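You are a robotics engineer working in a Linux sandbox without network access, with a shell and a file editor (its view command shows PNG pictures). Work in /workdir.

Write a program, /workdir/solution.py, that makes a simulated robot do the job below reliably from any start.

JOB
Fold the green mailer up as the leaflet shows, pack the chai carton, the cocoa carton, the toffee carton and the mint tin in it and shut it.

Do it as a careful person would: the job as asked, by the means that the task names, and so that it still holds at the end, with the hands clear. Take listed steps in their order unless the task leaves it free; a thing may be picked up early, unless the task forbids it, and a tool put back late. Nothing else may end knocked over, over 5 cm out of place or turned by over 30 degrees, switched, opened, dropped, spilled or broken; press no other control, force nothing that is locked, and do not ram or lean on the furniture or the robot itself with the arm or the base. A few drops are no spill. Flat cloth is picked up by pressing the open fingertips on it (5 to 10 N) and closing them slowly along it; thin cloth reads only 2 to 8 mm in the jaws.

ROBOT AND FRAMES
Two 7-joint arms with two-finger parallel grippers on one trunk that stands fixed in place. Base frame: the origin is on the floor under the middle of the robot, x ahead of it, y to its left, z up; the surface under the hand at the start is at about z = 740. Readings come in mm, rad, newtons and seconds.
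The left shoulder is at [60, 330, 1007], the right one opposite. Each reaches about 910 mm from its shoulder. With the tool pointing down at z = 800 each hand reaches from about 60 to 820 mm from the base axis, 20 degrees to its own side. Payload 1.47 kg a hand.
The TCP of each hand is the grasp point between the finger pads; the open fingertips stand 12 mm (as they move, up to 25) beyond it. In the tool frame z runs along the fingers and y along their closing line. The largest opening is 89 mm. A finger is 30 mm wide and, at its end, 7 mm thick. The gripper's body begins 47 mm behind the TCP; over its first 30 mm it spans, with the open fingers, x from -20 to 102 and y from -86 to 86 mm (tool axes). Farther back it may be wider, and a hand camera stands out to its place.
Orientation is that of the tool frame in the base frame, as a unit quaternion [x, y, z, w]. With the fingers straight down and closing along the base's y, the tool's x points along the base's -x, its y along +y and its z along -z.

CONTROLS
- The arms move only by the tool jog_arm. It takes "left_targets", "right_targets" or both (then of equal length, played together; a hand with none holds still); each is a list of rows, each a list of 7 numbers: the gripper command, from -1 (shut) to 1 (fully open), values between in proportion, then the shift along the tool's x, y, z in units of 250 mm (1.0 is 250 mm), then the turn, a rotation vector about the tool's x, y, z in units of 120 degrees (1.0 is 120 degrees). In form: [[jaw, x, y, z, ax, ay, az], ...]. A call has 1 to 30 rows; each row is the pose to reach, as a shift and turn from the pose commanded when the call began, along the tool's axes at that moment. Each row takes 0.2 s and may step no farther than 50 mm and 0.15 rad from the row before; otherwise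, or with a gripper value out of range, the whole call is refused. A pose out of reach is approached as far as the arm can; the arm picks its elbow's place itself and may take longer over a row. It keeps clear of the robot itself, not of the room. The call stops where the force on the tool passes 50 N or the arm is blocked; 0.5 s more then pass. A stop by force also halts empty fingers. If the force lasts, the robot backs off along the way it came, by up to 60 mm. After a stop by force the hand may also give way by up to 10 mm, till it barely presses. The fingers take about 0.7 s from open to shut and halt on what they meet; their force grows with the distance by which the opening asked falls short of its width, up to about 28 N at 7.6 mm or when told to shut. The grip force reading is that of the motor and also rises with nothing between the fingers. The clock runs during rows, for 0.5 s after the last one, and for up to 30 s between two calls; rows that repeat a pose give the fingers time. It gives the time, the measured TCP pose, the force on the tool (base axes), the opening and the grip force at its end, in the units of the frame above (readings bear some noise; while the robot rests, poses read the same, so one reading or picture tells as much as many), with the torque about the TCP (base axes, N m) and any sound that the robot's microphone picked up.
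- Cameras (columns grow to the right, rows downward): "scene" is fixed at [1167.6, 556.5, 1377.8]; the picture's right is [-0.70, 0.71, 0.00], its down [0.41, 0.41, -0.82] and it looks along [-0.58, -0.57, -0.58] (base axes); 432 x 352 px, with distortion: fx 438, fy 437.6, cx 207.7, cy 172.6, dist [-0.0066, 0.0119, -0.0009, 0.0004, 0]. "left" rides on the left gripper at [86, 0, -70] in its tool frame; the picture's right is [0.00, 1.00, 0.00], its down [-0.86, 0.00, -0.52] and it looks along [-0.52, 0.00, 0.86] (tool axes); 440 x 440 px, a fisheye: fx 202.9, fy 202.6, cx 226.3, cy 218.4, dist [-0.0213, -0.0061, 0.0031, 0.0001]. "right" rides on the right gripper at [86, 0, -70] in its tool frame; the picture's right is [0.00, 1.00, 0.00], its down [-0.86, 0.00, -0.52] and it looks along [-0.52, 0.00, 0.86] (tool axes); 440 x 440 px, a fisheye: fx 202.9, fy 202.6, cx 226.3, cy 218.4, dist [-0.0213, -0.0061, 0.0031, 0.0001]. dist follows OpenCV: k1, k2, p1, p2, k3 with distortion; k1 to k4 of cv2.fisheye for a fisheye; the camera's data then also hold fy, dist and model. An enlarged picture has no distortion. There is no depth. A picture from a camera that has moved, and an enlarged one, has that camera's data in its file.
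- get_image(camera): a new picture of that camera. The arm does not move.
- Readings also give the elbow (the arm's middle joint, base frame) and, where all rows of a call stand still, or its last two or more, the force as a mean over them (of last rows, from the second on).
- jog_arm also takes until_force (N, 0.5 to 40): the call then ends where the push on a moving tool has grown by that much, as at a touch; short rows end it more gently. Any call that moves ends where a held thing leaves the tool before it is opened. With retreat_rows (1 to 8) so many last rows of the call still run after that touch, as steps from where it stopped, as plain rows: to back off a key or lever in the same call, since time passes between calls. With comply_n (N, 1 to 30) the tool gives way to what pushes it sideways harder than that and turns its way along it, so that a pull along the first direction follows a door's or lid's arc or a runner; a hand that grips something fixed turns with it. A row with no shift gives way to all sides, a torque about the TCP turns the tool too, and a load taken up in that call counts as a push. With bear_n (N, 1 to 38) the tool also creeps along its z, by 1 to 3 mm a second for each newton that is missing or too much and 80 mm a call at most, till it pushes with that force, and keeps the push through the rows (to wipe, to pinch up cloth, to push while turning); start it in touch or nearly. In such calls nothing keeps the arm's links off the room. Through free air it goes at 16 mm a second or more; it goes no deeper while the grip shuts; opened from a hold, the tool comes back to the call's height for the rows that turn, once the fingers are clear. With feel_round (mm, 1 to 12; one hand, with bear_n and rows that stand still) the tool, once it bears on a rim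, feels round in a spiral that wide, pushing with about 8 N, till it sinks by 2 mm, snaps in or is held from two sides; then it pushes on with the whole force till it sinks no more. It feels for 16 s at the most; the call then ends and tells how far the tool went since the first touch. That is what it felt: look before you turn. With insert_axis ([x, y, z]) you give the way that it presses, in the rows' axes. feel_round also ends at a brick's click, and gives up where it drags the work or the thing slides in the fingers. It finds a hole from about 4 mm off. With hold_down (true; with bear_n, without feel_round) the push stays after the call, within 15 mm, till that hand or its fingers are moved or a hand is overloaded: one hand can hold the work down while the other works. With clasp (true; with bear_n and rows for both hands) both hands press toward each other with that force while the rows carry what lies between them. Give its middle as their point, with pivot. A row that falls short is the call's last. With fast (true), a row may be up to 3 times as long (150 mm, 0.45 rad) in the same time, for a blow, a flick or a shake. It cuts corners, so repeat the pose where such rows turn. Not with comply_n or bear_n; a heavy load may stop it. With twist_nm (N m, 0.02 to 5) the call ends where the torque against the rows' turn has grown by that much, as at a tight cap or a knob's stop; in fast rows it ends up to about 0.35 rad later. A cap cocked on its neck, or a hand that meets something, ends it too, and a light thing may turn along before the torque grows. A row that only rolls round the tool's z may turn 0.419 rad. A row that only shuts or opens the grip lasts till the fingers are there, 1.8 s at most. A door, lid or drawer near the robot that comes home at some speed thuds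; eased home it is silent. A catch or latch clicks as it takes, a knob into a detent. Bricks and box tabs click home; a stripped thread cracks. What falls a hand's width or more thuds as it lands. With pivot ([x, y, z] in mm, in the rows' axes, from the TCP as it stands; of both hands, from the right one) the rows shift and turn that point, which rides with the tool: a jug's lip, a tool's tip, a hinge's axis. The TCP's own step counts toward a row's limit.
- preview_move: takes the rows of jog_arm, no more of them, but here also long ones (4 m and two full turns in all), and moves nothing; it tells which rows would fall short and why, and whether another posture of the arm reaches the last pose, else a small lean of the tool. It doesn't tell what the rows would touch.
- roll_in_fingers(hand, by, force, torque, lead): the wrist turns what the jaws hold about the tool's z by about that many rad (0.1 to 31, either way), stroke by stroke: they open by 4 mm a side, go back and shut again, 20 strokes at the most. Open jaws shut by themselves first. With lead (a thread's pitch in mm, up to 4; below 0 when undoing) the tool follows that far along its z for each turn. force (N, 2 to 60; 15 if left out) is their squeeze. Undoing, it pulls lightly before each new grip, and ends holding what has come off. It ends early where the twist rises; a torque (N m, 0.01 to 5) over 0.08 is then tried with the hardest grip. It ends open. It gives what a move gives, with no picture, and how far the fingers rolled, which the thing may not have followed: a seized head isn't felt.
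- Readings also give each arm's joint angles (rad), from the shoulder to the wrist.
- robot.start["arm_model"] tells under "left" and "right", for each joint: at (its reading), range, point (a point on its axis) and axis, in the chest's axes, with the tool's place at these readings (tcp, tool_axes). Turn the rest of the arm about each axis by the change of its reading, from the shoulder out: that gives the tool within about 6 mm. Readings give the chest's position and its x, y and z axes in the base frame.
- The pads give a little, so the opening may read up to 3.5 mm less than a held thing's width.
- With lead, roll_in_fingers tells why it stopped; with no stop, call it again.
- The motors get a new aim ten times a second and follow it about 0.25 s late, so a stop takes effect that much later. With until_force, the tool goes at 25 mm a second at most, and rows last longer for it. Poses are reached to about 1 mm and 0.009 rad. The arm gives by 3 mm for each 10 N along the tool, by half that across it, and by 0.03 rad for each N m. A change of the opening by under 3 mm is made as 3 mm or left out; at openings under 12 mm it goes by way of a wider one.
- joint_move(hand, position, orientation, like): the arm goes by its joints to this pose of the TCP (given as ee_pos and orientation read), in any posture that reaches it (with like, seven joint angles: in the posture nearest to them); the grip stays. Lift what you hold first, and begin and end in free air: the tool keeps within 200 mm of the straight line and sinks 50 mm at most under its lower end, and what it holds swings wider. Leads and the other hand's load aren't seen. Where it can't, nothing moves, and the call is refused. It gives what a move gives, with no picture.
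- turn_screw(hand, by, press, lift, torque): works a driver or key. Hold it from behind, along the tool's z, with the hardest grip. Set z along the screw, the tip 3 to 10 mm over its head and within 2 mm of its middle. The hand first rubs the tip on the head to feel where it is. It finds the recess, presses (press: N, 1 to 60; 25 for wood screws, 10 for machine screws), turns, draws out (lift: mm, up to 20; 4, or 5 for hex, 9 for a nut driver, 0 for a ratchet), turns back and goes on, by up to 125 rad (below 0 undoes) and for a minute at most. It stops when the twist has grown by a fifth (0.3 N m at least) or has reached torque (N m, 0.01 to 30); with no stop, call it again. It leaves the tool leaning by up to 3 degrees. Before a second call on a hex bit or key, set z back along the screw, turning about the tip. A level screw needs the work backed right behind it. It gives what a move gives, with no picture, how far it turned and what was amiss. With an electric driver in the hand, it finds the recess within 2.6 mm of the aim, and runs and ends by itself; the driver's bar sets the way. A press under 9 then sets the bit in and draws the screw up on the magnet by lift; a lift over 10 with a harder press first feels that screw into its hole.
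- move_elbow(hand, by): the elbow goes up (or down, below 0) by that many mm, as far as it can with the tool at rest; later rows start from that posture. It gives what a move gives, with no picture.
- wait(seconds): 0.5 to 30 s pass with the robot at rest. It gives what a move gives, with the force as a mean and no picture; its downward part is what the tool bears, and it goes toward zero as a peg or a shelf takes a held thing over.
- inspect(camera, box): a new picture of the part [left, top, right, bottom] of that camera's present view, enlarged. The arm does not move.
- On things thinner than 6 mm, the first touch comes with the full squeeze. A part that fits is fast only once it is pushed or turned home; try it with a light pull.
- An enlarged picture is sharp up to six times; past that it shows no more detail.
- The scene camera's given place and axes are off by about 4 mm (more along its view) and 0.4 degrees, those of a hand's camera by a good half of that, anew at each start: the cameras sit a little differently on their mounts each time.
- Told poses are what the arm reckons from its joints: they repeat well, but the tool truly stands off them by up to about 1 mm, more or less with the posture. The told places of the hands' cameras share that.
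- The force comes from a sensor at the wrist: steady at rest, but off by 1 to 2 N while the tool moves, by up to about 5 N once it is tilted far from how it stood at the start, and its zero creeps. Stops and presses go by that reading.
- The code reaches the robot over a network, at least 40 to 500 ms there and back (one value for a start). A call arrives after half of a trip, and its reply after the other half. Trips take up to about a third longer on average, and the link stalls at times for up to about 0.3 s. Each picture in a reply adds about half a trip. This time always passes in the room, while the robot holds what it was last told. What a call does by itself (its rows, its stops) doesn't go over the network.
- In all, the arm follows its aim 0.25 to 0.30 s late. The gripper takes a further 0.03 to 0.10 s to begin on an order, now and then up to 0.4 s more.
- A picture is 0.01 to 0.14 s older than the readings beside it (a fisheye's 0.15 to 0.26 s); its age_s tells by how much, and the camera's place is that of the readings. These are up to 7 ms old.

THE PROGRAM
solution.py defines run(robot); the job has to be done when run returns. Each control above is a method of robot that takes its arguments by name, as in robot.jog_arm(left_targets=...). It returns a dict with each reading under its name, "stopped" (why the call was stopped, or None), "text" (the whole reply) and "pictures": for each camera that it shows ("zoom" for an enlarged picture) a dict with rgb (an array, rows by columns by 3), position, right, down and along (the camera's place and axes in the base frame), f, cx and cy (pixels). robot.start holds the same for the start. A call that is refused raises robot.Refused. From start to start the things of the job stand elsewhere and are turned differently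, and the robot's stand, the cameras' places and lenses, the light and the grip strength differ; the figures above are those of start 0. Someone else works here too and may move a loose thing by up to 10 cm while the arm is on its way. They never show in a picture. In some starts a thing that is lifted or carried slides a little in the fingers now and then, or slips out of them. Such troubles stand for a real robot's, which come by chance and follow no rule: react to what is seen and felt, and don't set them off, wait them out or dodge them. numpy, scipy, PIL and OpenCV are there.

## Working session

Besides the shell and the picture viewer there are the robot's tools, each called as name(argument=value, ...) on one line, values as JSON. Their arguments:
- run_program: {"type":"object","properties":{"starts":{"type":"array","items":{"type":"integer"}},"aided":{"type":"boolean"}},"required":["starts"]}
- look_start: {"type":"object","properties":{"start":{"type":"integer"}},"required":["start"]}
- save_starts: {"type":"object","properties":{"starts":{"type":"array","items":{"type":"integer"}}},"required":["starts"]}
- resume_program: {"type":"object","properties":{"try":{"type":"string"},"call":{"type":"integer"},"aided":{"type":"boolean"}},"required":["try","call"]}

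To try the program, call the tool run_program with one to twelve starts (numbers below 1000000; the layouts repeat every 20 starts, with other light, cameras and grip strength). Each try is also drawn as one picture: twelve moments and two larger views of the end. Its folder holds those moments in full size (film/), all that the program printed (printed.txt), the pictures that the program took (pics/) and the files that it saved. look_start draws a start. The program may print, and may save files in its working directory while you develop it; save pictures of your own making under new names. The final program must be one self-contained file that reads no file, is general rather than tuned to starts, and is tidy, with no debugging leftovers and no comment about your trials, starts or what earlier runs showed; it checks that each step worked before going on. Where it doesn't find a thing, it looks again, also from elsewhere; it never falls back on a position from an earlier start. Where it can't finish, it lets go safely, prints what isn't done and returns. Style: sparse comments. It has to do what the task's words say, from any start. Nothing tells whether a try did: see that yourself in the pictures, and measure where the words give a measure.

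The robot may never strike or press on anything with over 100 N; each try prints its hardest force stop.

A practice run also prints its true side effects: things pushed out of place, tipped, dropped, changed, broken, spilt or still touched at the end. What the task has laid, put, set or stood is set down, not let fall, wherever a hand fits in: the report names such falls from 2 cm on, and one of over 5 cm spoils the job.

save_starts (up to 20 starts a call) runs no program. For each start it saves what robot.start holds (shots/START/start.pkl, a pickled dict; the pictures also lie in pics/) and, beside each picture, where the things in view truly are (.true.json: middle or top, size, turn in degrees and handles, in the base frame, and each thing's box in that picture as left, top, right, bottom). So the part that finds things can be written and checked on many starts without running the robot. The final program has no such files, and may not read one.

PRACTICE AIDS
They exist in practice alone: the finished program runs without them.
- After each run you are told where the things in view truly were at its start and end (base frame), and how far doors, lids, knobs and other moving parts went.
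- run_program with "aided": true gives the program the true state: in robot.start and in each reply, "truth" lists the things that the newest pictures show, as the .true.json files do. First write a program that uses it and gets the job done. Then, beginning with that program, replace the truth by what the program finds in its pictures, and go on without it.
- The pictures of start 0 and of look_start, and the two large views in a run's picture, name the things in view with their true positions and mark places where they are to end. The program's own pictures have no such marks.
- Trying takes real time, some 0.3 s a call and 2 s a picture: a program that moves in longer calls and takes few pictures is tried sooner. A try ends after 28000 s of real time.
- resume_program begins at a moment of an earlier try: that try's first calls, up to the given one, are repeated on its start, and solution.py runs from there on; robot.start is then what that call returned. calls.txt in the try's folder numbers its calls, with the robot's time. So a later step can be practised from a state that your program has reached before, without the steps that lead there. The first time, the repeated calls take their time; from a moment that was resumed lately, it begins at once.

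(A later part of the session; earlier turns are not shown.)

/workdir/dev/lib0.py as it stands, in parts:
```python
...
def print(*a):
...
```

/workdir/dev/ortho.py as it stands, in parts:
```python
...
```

View /workdir/pics/m.png

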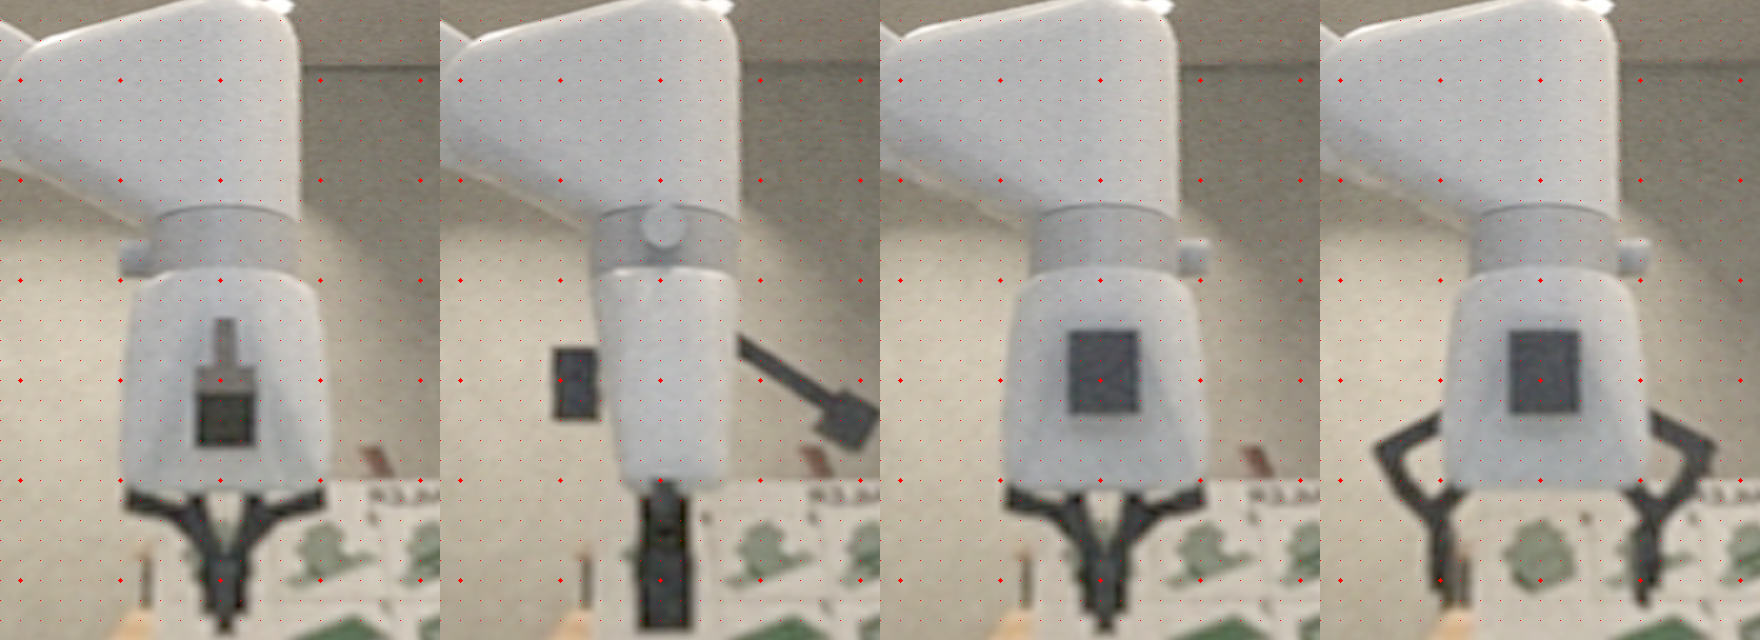

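```bash
cd /workdir && ls -la . dev runs && cat dev/lib0.py
```

```text
.:
total 60
drwxr-xr-x  7 agent agent 4096 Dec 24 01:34 .
drwxr-xr-x 22 root  root  4096 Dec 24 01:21 ..
drwxr-xr-x  2 agent agent 4096 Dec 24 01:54 dev
-rw-r--r--  1 agent agent  854 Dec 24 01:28 geo.py
-rwxr-xr-x  1 agent agent   47 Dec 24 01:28 mk.sh
-rw-r--r--  1 agent agent  649 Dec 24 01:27 mont.py
drwxr-xr-x  2 agent agent 4096 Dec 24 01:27 pics
drwxr-xr-x 12 agent agent 4096 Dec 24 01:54 runs
drwxr-xr-x 22 agent agent 4096 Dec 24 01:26 shots
-rw-r--r--  1 agent agent 9983 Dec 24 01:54 solution.py
drwxr-xr-x  3 agent agent 4096 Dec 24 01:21 start0
-rw-r--r--  1 agent agent  561 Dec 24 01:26 summ.py

dev:
total 40
drwxr-xr-x 2 agent agent 4096 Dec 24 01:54 .
drwxr-xr-x 7 agent agent 4096 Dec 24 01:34 ..
-rw-r--r-- 1 agent agent  982 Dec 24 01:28 e1.py
-rw-r--r-- 1 agent agent 1353 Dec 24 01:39 e2.py
-rw-r--r-- 1 agent agent 1012 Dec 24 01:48 e3.py
-rw-r--r-- 1 agent agent 3019 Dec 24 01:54 e4.py
-rw-r--r-- 1 agent agent 6964 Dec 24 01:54 lib0.py
-rw-r--r-- 1 agent agent  736 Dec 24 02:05 m1.py
-rw-r--r-- 1 agent agent 1646 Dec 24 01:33 ortho.py

runs:
total 48
drwxr-xr-x 12 agent agent 4096 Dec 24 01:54 .
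drwxr-xr-x  7 agent agent 4096 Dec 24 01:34 ..
drwxr-xr-x  4 agent agent 4096 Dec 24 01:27 002_start0
drwxr-xr-x  4 agent agent 4096 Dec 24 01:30 003_start0
drwxr-xr-x  4 agent agent 4096 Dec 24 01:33 004_start0
drwxr-xr-x  4 agent agent 4096 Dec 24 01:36 005_start0
drwxr-xr-x  4 agent agent 4096 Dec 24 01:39 006_start0
drwxr-xr-x  4 agent agent 4096 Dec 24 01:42 007_start0
drwxr-xr-x  4 agent agent 4096 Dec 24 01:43 008_start13
drwxr-xr-x  4 agent agent 4096 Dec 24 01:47 009_start13
drwxr-xr-x  4 agent agent 4096 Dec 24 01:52 010_start13
drwxr-xr-x  4 agent agent 4096 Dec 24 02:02 011_start13
import numpy as np, time
from scipy.spatial.transform import Rotation as Rot, Slerp
A=np.array
_LOG=open('log.txt','w')
def print(*a):
    _LOG.write(' '.join(map(str,a))+'\n'); _LOG.flush()
def ext(o): return np.sqrt(55**2-(35.465-(89-o)/2)**2)-29.95
def tip(P,R,o=0,y=0,x=0,z=0):
    return (A(P,float)-R@A([x,y,ext(o)+z]),R,o)
def unit(v):
    v=A(v,float); return v/np.linalg.norm(v)
def frame(z,x):
    z=unit(z); x=A(x,float); x=unit(x-z*(x@z)); return np.column_stack([x,np.cross(z,x),z])
def rz(d): return Rot.from_euler('z',d,degrees=True).as_matrix()
def rot(ax,d): return Rot.from_rotvec(unit(ax)*np.radians(d)).as_matrix()
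class Bot:
    def __init__(s,robot):
        s.M=np.eye(3); s.O=np.zeros(3); s.r=robot; s.last=robot.start; s.cmd={}; s.jaw={}
        for h in ('left','right'):
            s.sync(h); s.jaw[h]=s.last[h+'_opening']
            if s.jaw[h]<4: s.jaw[h]=0
    def pose(s,h): return A(s.last[h+'_ee_pos'],float),Rot.from_quat(s.last[h+'_orientation']).as_matrix()
    def sync(s,h): s.cmd[h]=s.pose(h)
    def F(s,h): return A(s.last[h+'_ft_force'])
    def go(s,left=None,right=None,step=45,turn=0.14,hold=0,quiet=False,**kw):
        W={h:w for h,w in (('left',left),('right',right)) if w}
        n=max(len(w) for w in W.values())
        cur={h:(*s.cmd[h],s.jaw[h]) for h in W}; rows={h:[] for h in W}
        for i in range(n):
            nxt={};k=1
            for h,w in W.items():
                t=w[min(i,len(w)-1)]; t=tuple(t)+(None,)*(3-len(t))
                t=tuple(c if v is None else v for v,c in zip(t,cur[h])); t=(A(t[0],float),t[1],t[2]); nxt[h]=t
                k=max(k,int(np.ceil(np.linalg.norm(t[0]-cur[h][0])/step)),int(np.ceil(Rot.from_matrix(cur[h][1].T@t[1]).magnitude()/turn)))
            for h in W:
                rv=Rot.from_matrix(cur[h][1].T@nxt[h][1]).as_rotvec()
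                for j in range(1,k+1):
                    u=j/k
                    rows[h].append((cur[h][0]*(1-u)+nxt[h][0]*u,cur[h][1]@Rot.from_rotvec(rv*u).as_matrix(),cur[h][2]*(1-u)+nxt[h][2]*u))
            cur=nxt
        for h in W: rows[h]+= [rows[h][-1]]*hold
        N=len(rows[h])
        for a in range(0,N,30):
            args={}; start=dict(s.cmd)
            for h in W:
                p0,R0=s.cmd[h]
                args[h+'_targets']=[[float(np.clip(j/44.5-1,-1,1)),*map(float,R0.T@(p-p0)/250),*map(float,Rot.from_matrix(R0.T@R).as_rotvec()/np.radians(120))] for p,R,j in rows[h][a:a+30]]
            s.last=s.r.jog_arm(**args,**kw)
            for h in W:
                p,R,j=rows[h][a:a+30][-1]; s.cmd[h]=(p,R); s.jaw[h]=j
            if not quiet: s.show(W)
            if 'out of reach' in s.last['text']:
                for h in W:
                    if h+' hand out of reach' in s.last['text']: s.sync(h)
                s.bad=getattr(s,'bad',0)+1
                if quiet: s.show(W)
                if s.bad>2: raise RuntimeError('reach')
                break
            if s.last['stopped']:
                for h in W:
                    path=[start[h]]+[r[:2] for r in rows[h][a:a+30]]; m=s.pose(h)[0]; best=None
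                    for (p0,R0),(p1,R1) in zip(path,path[1:]):
                        u=np.clip((m-p0)@(p1-p0)/((p1-p0)@(p1-p0)+1e-9),0,1); q=p0+u*(p1-p0); d=np.linalg.norm(q-m)
                        if best is None or d<best[0]: best=(d,q,R0@Rot.from_rotvec(Rot.from_matrix(R0.T@R1).as_rotvec()*u).as_matrix())
                    if "row's line" in s.last['stopped']: s.cmd[h]=best[1:]
                    else: s.sync(h)
                break
        return s.last
    def show(s,W=()):
        L=s.last; o='t%.1f'%L['time']
        for h in ('left','right'):
            p,R=s.pose(h)
            if W and h not in W:
                o+=' | %s F %s'%(h[0].upper(),','.join('%.1f'%x for x in s.M.T@L[h+'_ft_force'])); continue
            f=lambda v:','.join('%.1f'%x for x in s.M.T@v)
            o+=' | %s%s tip %s e %s r%.1f F %s o%.1f'%(h[0].upper(),'*' if h in W else ' ',f(p+R[:,2]*ext(L[h+'_opening'])-s.O),f(p-s.cmd[h][0]),np.degrees(Rot.from_matrix(R.T@s.cmd[h][1]).magnitude()),f(A(L[h+'_ft_force'])),L[h+'_opening'])
        T={t['name'].replace('green mailer ',''):t for t in L.get('truth',[])}; m=T.get('green mailer')
        if m: o+=' M %s %d t%d '%(','.join('%.0f'%v for v in s.M.T@(m['centre']-s.O)),m['yaw'],m['tilt'])
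        o+=' '.join('%s=%.0f'%(''.join(w[0] for w in n.split()) if ' ' in n else n,t['now']) for n,t in sorted(T.items()) if 'now' in t and abs(t['now'])>0.6)
        ex=[l for l in L['text'].split('\n') if l and not l.startswith(('left_','right_','time','chest','stopped')) and 'joints allow' not in l and 'so far' not in l]
        print(o,(L['stopped'] or '').replace('the force on the tool changed by as much as was asked; the commanded pose now lies on the row\'s line, as far along as the tool got','TOUCH'),ex or '')
    def truth(s,cam='scene',pr=True):
        r=s.r.get_image(camera=cam); T={t['name'].replace('green mailer ',''):t for t in r.get('truth',[])}
        if pr:
            m=T.get('green mailer')
            print('   TRUTH',m and (m['centre'],m['yaw'],m['tilt']),' '.join('%s=%d'%(''.join(w[0] for w in n.split()) if ' ' in n else n,t['now']) for n,t in sorted(T.items()) if 'now' in t))
        s.pic=r['pictures'][cam]
        return T
    def zoom(s,P,size,cam='scene'):
        if cam=='scene':
            if 'scene' not in s.r.start['pictures'] and not hasattr(s,'sc'): s.sc=s.r.get_image(camera='scene')['pictures']['scene']
            c=s.r.start['pictures'].get('scene') or s.sc; d=A(P)-c['position']; z=d@c['along']
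            u,v=c['cx']+c['f']*(d@c['right'])/z,c['cy']+c['f']*(d@c['down'])/z; w=c['f']*size/2/z; Wd,Hd=432,352
        else:
            p,R=s.pose(cam); d=R.T@(A(P)-p)-[86,0,-70]
            x,y,z=d[1],d@[-.857,0,-.516],d@[-.516,0,.857]; r=np.hypot(x,y)+1e-9; th=np.arctan2(r,z)
            u,v=222+203*th*x/r,220+203*th*y/r; w=203*size/2/np.linalg.norm(d); Wd=Hd=440
        u=np.clip(u,w,Wd-w);v=np.clip(v,w,Hd-w)
        return s.r.inspect(camera=cam,box=[int(max(0,u-w)),int(max(0,v-w)),int(min(Wd,u+w)),int(min(Hd,v+w))])
    def setm(s,c,yaw): s.O=A([c[0],c[1],740.]); s.M=rz(yaw)
    def W(s,P): return s.O+s.M@A(P,float)
    def T(s,P,R,o=0,**k): return tip(s.W(P),s.M@R,o,**k)
    def press(s,h,n,rows=6,**k):
        s.last=s.r.jog_arm(**{h+'_targets':[[s.jaw[h]/44.5-1,0,0,0,0,0,0]]*rows},bear_n=n,**k); s.show([h]); s.sync(h)
    def wait(s,t=0.5): s.last=s.r.wait(seconds=t); s.show()
    def jm(s,h,t,like=None):
        p,R=t[:2]
        s.last=s.r.joint_move(hand=h,position=list(map(float,p)),orientation=list(map(float,Rot.from_matrix(R).as_quat())),**({'like':like} if like else {}))
        s.cmd[h]=(A(p,float),R); s.show([h])
def down(heading): return rz(heading)@frame([0,0,-1],[1,0,0])
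def arc(a0,a1,d=8): return np.linspace(a0,a1,int(np.ceil(abs(a1-a0)/d))+1)[1:]
def pin(b,h,n=12): b.press(h,n,hold_down=True,insert_axis=list(b.cmd[h][1].T@[0,0,-1]))
```

View /workdir/start0/pics/000_scene.png

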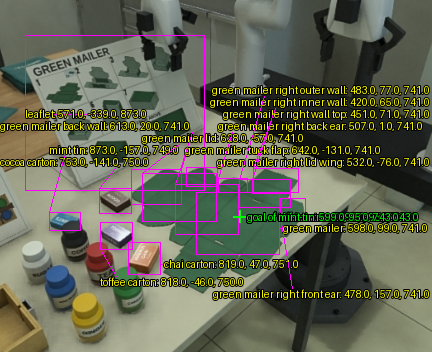

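```bash
cd /workdir && cat dev/m1.py dev/e4.py dev/ortho.py; python3 -c "
import json
d=json.load(open('shots/0/pics/000_scene.true.json'))
print(json.dumps(d)[:5000])"; ls shots/0/pics runs/002_start0 runs/002_start0/pics pics
```

```text
import sys; sys.path.insert(0,'dev')
from ortho import *
def plane(c,O,U,V,ur,vr,k):
    X,Y=np.meshgrid(np.arange(ur[0],ur[1],1/k),np.arange(vr[1],vr[0],-1/k))
    P=np.array(O)+X[...,None]*np.array(U)+Y[...,None]*np.array(V)
    uv=project(c,P).astype(np.float32); o=cv2.remap(c['rgb'],uv[...,0],uv[...,1],cv2.INTER_CUBIC)
    o=(255*(o/255.)**.6).astype(np.uint8)
    for x in range(ur[0],ur[1],10):
        for y in range(vr[0],vr[1],10): cv2.circle(o,(int((x-ur[0])*k),int((vr[1]-y)*k)),2 if x%50==0 and y%50==0 else 0,(255,0,0),-1)
    return o
fs=sorted(glob.glob('runs/011_start13/pics/*zoom.png'))
Image.fromarray(np.hstack([plane(load(f),[450,-50,960],[1,0,0],[0,0,1],(-110,110),(-30,290),2) for f in fs])).save('pics/m.png')
def run(robot):
    b=Bot(robot); T=b.T
    b.setm([500,158],-178)
    b.go(left=[([450,330,980],down(h),89) for h in (-150,-120,-90)],right=[([450,-50,960],down(h),0) for h in (150,120,90)],quiet=1)
    RL=frame([0,-np.cos(.54),np.sin(.54)],[0,0,1]); RL=frame([0,-1,0],[0,0,1])
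    b.go(left=[([450,250,930],RL)])
    for h,o in ((90,0),(0,0),(-90,0),(-90,89)):
        b.go(right=[(None,down(h),o)],hold=3,quiet=1); b.zoom([450,-50,1070],330,'left')
    b.go(left=[([450,330,950],down(-90),0),([400,250,900],down(0),0),([400,250,900],down(90),0)],quiet=1)
    RR=rot([1,0,0],-10)@down(90)
    b.go(right=[T([0,0,100],RR,50,x=15),T([0,0,4],RR,50,x=15)],quiet=1)
    pin(b,'right')
    def probe(h,P,n,R,L,fmax):
        P=A(P,float);n=A(n,float); kw=dict(y=-6.3*np.sign(R[:,1]@n))
        def g(d,z):
            b.go(**{h:[T(P+n*d+[0,0,z],R,**kw)]},step=2,quiet=1)
            p,Rm=b.pose(h); q=b.M.T@(p+Rm@[0,kw['y'],ext(0)]-b.O)-P; F=b.M.T@b.F(h)
            print('   d %.1f z %.1f Fn %.1f Fz %.1f'%(q@n,q[2],F@n,F[2]),{t['name'][13:]:t['now'] for t in b.last['truth'] if abs(t.get('now',0))>.5}); return F@n
        print('PROBE',P,fmax)
        b.go(**{h:[T(P+n*4+[0,0,60],R,**kw),T(P+n*4+[0,0,5],R,**kw)]},quiet=1)
        t=b.truth(h,0)
        if 'green mailer' in t: b.setm(t['green mailer']['centre'],t['green mailer']['yaw'])
        for d in np.arange(2,-4,-.7):
            if g(d,-.2)>fmax: break
        for z in (3,8,18): g(d-L+np.sqrt(L*L-z*z),z)
        b.go(**{h:[T(P+n*8+[0,0,18],R,**kw)]},quiet=1)
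    probe('left',[210,-28,0],[1,0,0],down(-90),122,2.2)
    probe('left',[210,0,0],[1,0,0],down(-90),122,2.2) if 0 else None
    b.go(left=[T([190,-70,60],down(-135)),T([190,-70,60],down(180))],quiet=1)
    probe('left',[190,-47,0],[0,-1,0],down(183),1e4,2.2)
    b.go(left=[T([190,-70,80],down(180))],right=[T([0,0,80],RR),T([0,270,80],down(180))],quiet=1)
    RH=rot([1,0,0],10)@down(-90)
    b.go(left=[T([0,0,80],RH,50),T([0,0,7],RH,50)],quiet=1)
    pin(b,'left')
    probe('right',[0,262,0],[0,1,0],down(180),210,2.2)
    b.go(right=[T([140,170,80],down(270))],quiet=1)
    probe('right',[126.2,170,0],[1,0,0],down(270),100,2.2)
    b.go(left=[T([0,0,80],RH,50),T([40,-135,80],down(180),0)],right=[T([140,170,80],down(270)),T([0,100,80],down(180))],quiet=1)
    RR=rot([1,0,0],-30)@down(180); RL=rot([1,0,0],50)@down(180)
    b.go(left=[T([0,-135,60],RL),T([0,-135,-10],RL)],right=[T([0,-10,50],RR),T([0,-10,7],RR)],quiet=1)
    pin(b,'right',15)
    t=b.truth('left'); m=t['green mailer']; b.setm(m['centre'],m['yaw'])
    def P(a,r=53):
        a=np.radians(a); n=A([0,np.sin(a),np.cos(a)]); e=A([0,-np.cos(a),np.sin(a)])
        return T(A([30,-51.6,1.5])+r*e-1.5*n,RL,y=6*np.sign(RL[:,1]@n))
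    cur=-15
    b.go(left=[P(-15,80),P(-15)])
    for a,w in ((131,0),(131,0),(131,10),(131,20),(131,30)):
        print('FOLD',a)
        b.go(left=[P(x) for x in arc(cur,a,6)],hold=2)
        if w: b.wait(w)
        cur=60
        b.go(left=[P(x) for x in arc(a,cur,10)],hold=3)
    b.wait(20)
import json,numpy as np,cv2,sys,glob
from PIL import Image
def load(f):
    c=json.load(open(f[:-4]+'.json')); c={k:(np.array(v) if isinstance(v,list) else v) for k,v in c.items()}; c['rgb']=np.array(Image.open(f).convert('RGB')); return c
def project(c,P):
    d=P-c['position']; x,y,z=d@c['right'],d@c['down'],d@c['along']
    if c.get('model')=='fisheye':
        r=np.hypot(x,y)+1e-9; t=np.arctan2(r,z); k=c['dist']; s=t*(1+k[0]*t**2+k[1]*t**4+k[2]*t**6+k[3]*t**8)/r; x,y=x*s,y*s
    else:
        x,y=x/z,y/z
        if 'dist' in c:
            k1,k2,p1,p2,k3=c['dist']; r2=x*x+y*y; s=1+k1*r2+k2*r2**2+k3*r2**3
            x,y=x*s+2*p1*x*y+p2*(r2+2*x*x),y*s+p1*(r2+2*y*y)+2*p2*x*y
    return np.stack([c['cx']+c['f']*x,c['cy']+c.get('fy',c['f'])*y],-1)
def ortho(c,O,yaw,xr,yr,k,z=743):
    a=np.radians(yaw); X,Y=np.meshgrid(np.arange(xr[0],xr[1],1/k),np.arange(yr[1],yr[0],-1/k))
    P=np.stack([O[0]+X*np.cos(a)-Y*np.sin(a),O[1]+X*np.sin(a)+Y*np.cos(a),X*0+z],-1)
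    uv=project(c,P).astype(np.float32); return cv2.remap(c['rgb'],uv[...,0],uv[...,1],cv2.INTER_CUBIC)
if __name__=='__main__':
    fs=sorted(glob.glob('runs/004_start0/pics/*zoom.png'))[:6]
    k=3;out=None
    for f in fs:
        o=ortho(load(f),[598,99],-169,(-230,230),(-130,280),k)
        if out is None: out=o
        else:
            m=cv2.erode((o.sum(2)>0).astype(np.uint8),np.ones((9,9)))>0; out[m]=o[m]
    out=np.clip(out*1.3,0,255).astype(np.uint8)
    for x in range(-220,230,10):
        for y in range(-120,280,10):
            cv2.circle(out,((x+230)*k,(280-y)*k),2 if x%50==0 and y%50==0 else 0,(255,0,0),-1)
    Image.fromarray(out).save('pics/m.png')
{"time_s": 0.0, "things": [{"name": "green mailer", "centre": [598.0, 99.0, 741.0], "size": [176.0, 103.0, 3.0], "yaw": -169.0, "tilt": 0, "foot_top_z": [740.0, 743.0], "box": [196, 192, 279, 254]}, {"name": "chai carton", "centre": [819.0, 47.0, 751.0], "size": [58.0, 40.0, 22.0], "yaw": -152.0, "tilt": 0, "foot_top_z": [740.0, 762.0], "box": [128, 242, 160, 274]}, {"name": "green mailer inside", "top": [599.0, 95.0, 743.0], "size": [132.0, 76.0], "yaw": -169.0}, {"name": "cocoa carton", "centre": [753.0, -141.0, 750.0], "size": [60.0, 40.0, 20.0], "yaw": -87.0, "tilt": 0, "foot_top_z": [740.0, 760.0], "box": [99, 188, 131, 213]}, {"name": "toffee carton", "centre": [818.0, -46.0, 750.0], "size": [55.0, 36.0, 20.0], "yaw": 98.0, "tilt": 0, "foot_top_z": [740.0, 760.0], "box": [100, 222, 132, 249]}, {"name": "mint tin", "centre": [873.0, -157.0, 749.0], "size": [54.0, 36.0, 18.0], "yaw": -69.0, "tilt": 0, "foot_top_z": [740.0, 758.0], "box": [49, 212, 80, 230]}, {"name": "leaflet", "centre": [571.0, -339.0, 873.0], "size": [420.0, 193.0, 265.0], "yaw": -180.0, "tilt": 0, "foot_top_z": [740.0, 1005.0], "box": [25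, 35, 204, 190]}, {"name": "green mailer right lid wing", "centre": [532.0, -76.0, 741.0], "handles": [[514.0, -90.0, 741.0]], "moves": "turns", "axis": [-0.19, 0.98, 0.0], "pivot": [552.0, -70.0, 741.0], "now": 0.0, "shut_open": [90.0, 0.0], "box": [186, 167, 217, 186]}, {"name": "green mailer tuck flap", "centre": [642.0, -131.0, 741.0], "handles": [[645.0, -148.0, 741.0]], "moves": "turns", "axis": [-0.98, -0.19, 0.0], "pivot": [637.0, -106.0, 741.0], "now": -0.0, "shut_open": [90.0, 0.0], "box": [131, 169, 181, 204]}, {"name": "green mailer lid", "centre": [628.0, -57.0, 741.0], "moves": "turns", "axis": [-0.98, -0.19, 0.0], "pivot": [619.0, -8.0, 741.0], "now": -0.0, "shut_open": [90.0, 0.0], "box": [142, 173, 216, 221]}, {"name": "green mailer right back ear", "centre": [507.0, 1.0, 741.0], "handles": [[490.0, 2.0, 741.0]], "moves": "turns", "axis": [-0.19, 0.98, 0.0], "pivot": [530.0, 4.0, 741.0], "now": 0.0, "shut_open": [90.0, 0.0], "box": [218, 178, 247, 192]}, {"name": "green mailer right front ear", "centre": [478.0, 157.0, 741.0], "handles": [[462.0, 150.0, 741.0]], "moves": "turns", "axis": [-0.19, 0.98, 0.0], "pivot": [500.0, 163.0, 741.0], "now": -0.0, "shut_open": [90.0, 0.0], "box": [280, 198, 305, 217]}, {"name": "green mailer right wall top", "centre": [451.0, 71.0, 741.0], "moves": "turns", "axis": [-0.19, 0.98, 0.0], "pivot": [454.0, 72.0, 741.0], "now": -0.0, "shut_open": [90.0, 0.0], "box": [252, 179, 290, 193]}, {"name": "green mailer right inner wall", "centre": [420.0, 65.0, 741.0], "handles": [[400.0, 61.0, 741.0]], "moves": "turns", "axis": [-0.19, 0.98, 0.0], "pivot": [448.0, 71.0, 741.0], "now": -0.0, "shut_open": [90.0, 0.0], "box": [253, 168, 298, 192]}, {"name": "green mailer right outer wall", "centre": [483.0, 77.0, 741.0], "moves": "turns",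 "axis": [-0.19, 0.98, 0.0], "pivot": [511.0, 83.0, 741.0], "now": -0.0, "shut_open": [90.0, 0.0], "box": [239, 179, 290, 207]}, {"name": "green mailer back wall", "centre": [613.0, 20.0, 741.0], "moves": "turns", "axis": [-0.98, -0.19, 0.0], "pivot": [608.0, 49.0, 741.0], "now": -0.0, "shut_open": [90.0, 0.0], "box": [175, 184, 238, 234]}]}
pics:
m.png
m2.png
scenes0.png
scenes1.png

runs/002_start0:
calls.txt
film
film.png
pics
printed.txt
solution.py

runs/002_start0/pics:
000_left.json
000_left.png
000_right.json
000_right.png
000_scene.json
000_scene.png
001_zoom.json
001_zoom.png
002_zoom.json
002_zoom.png
003_zoom.json
003_zoom.png
004_zoom.json
004_zoom.png
005_zoom.json
005_zoom.png
006_zoom.json
006_zoom.png
007_zoom.json
007_zoom.png
008_zoom.json
008_zoom.png
009_zoom.json
009_zoom.png
010_zoom.json
010_zoom.png

shots/0/pics:
000_left.json
000_left.png
000_left.true.json
000_right.json
000_right.png
000_right.true.json
000_scene.json
000_scene.png
000_scene.true.json
```

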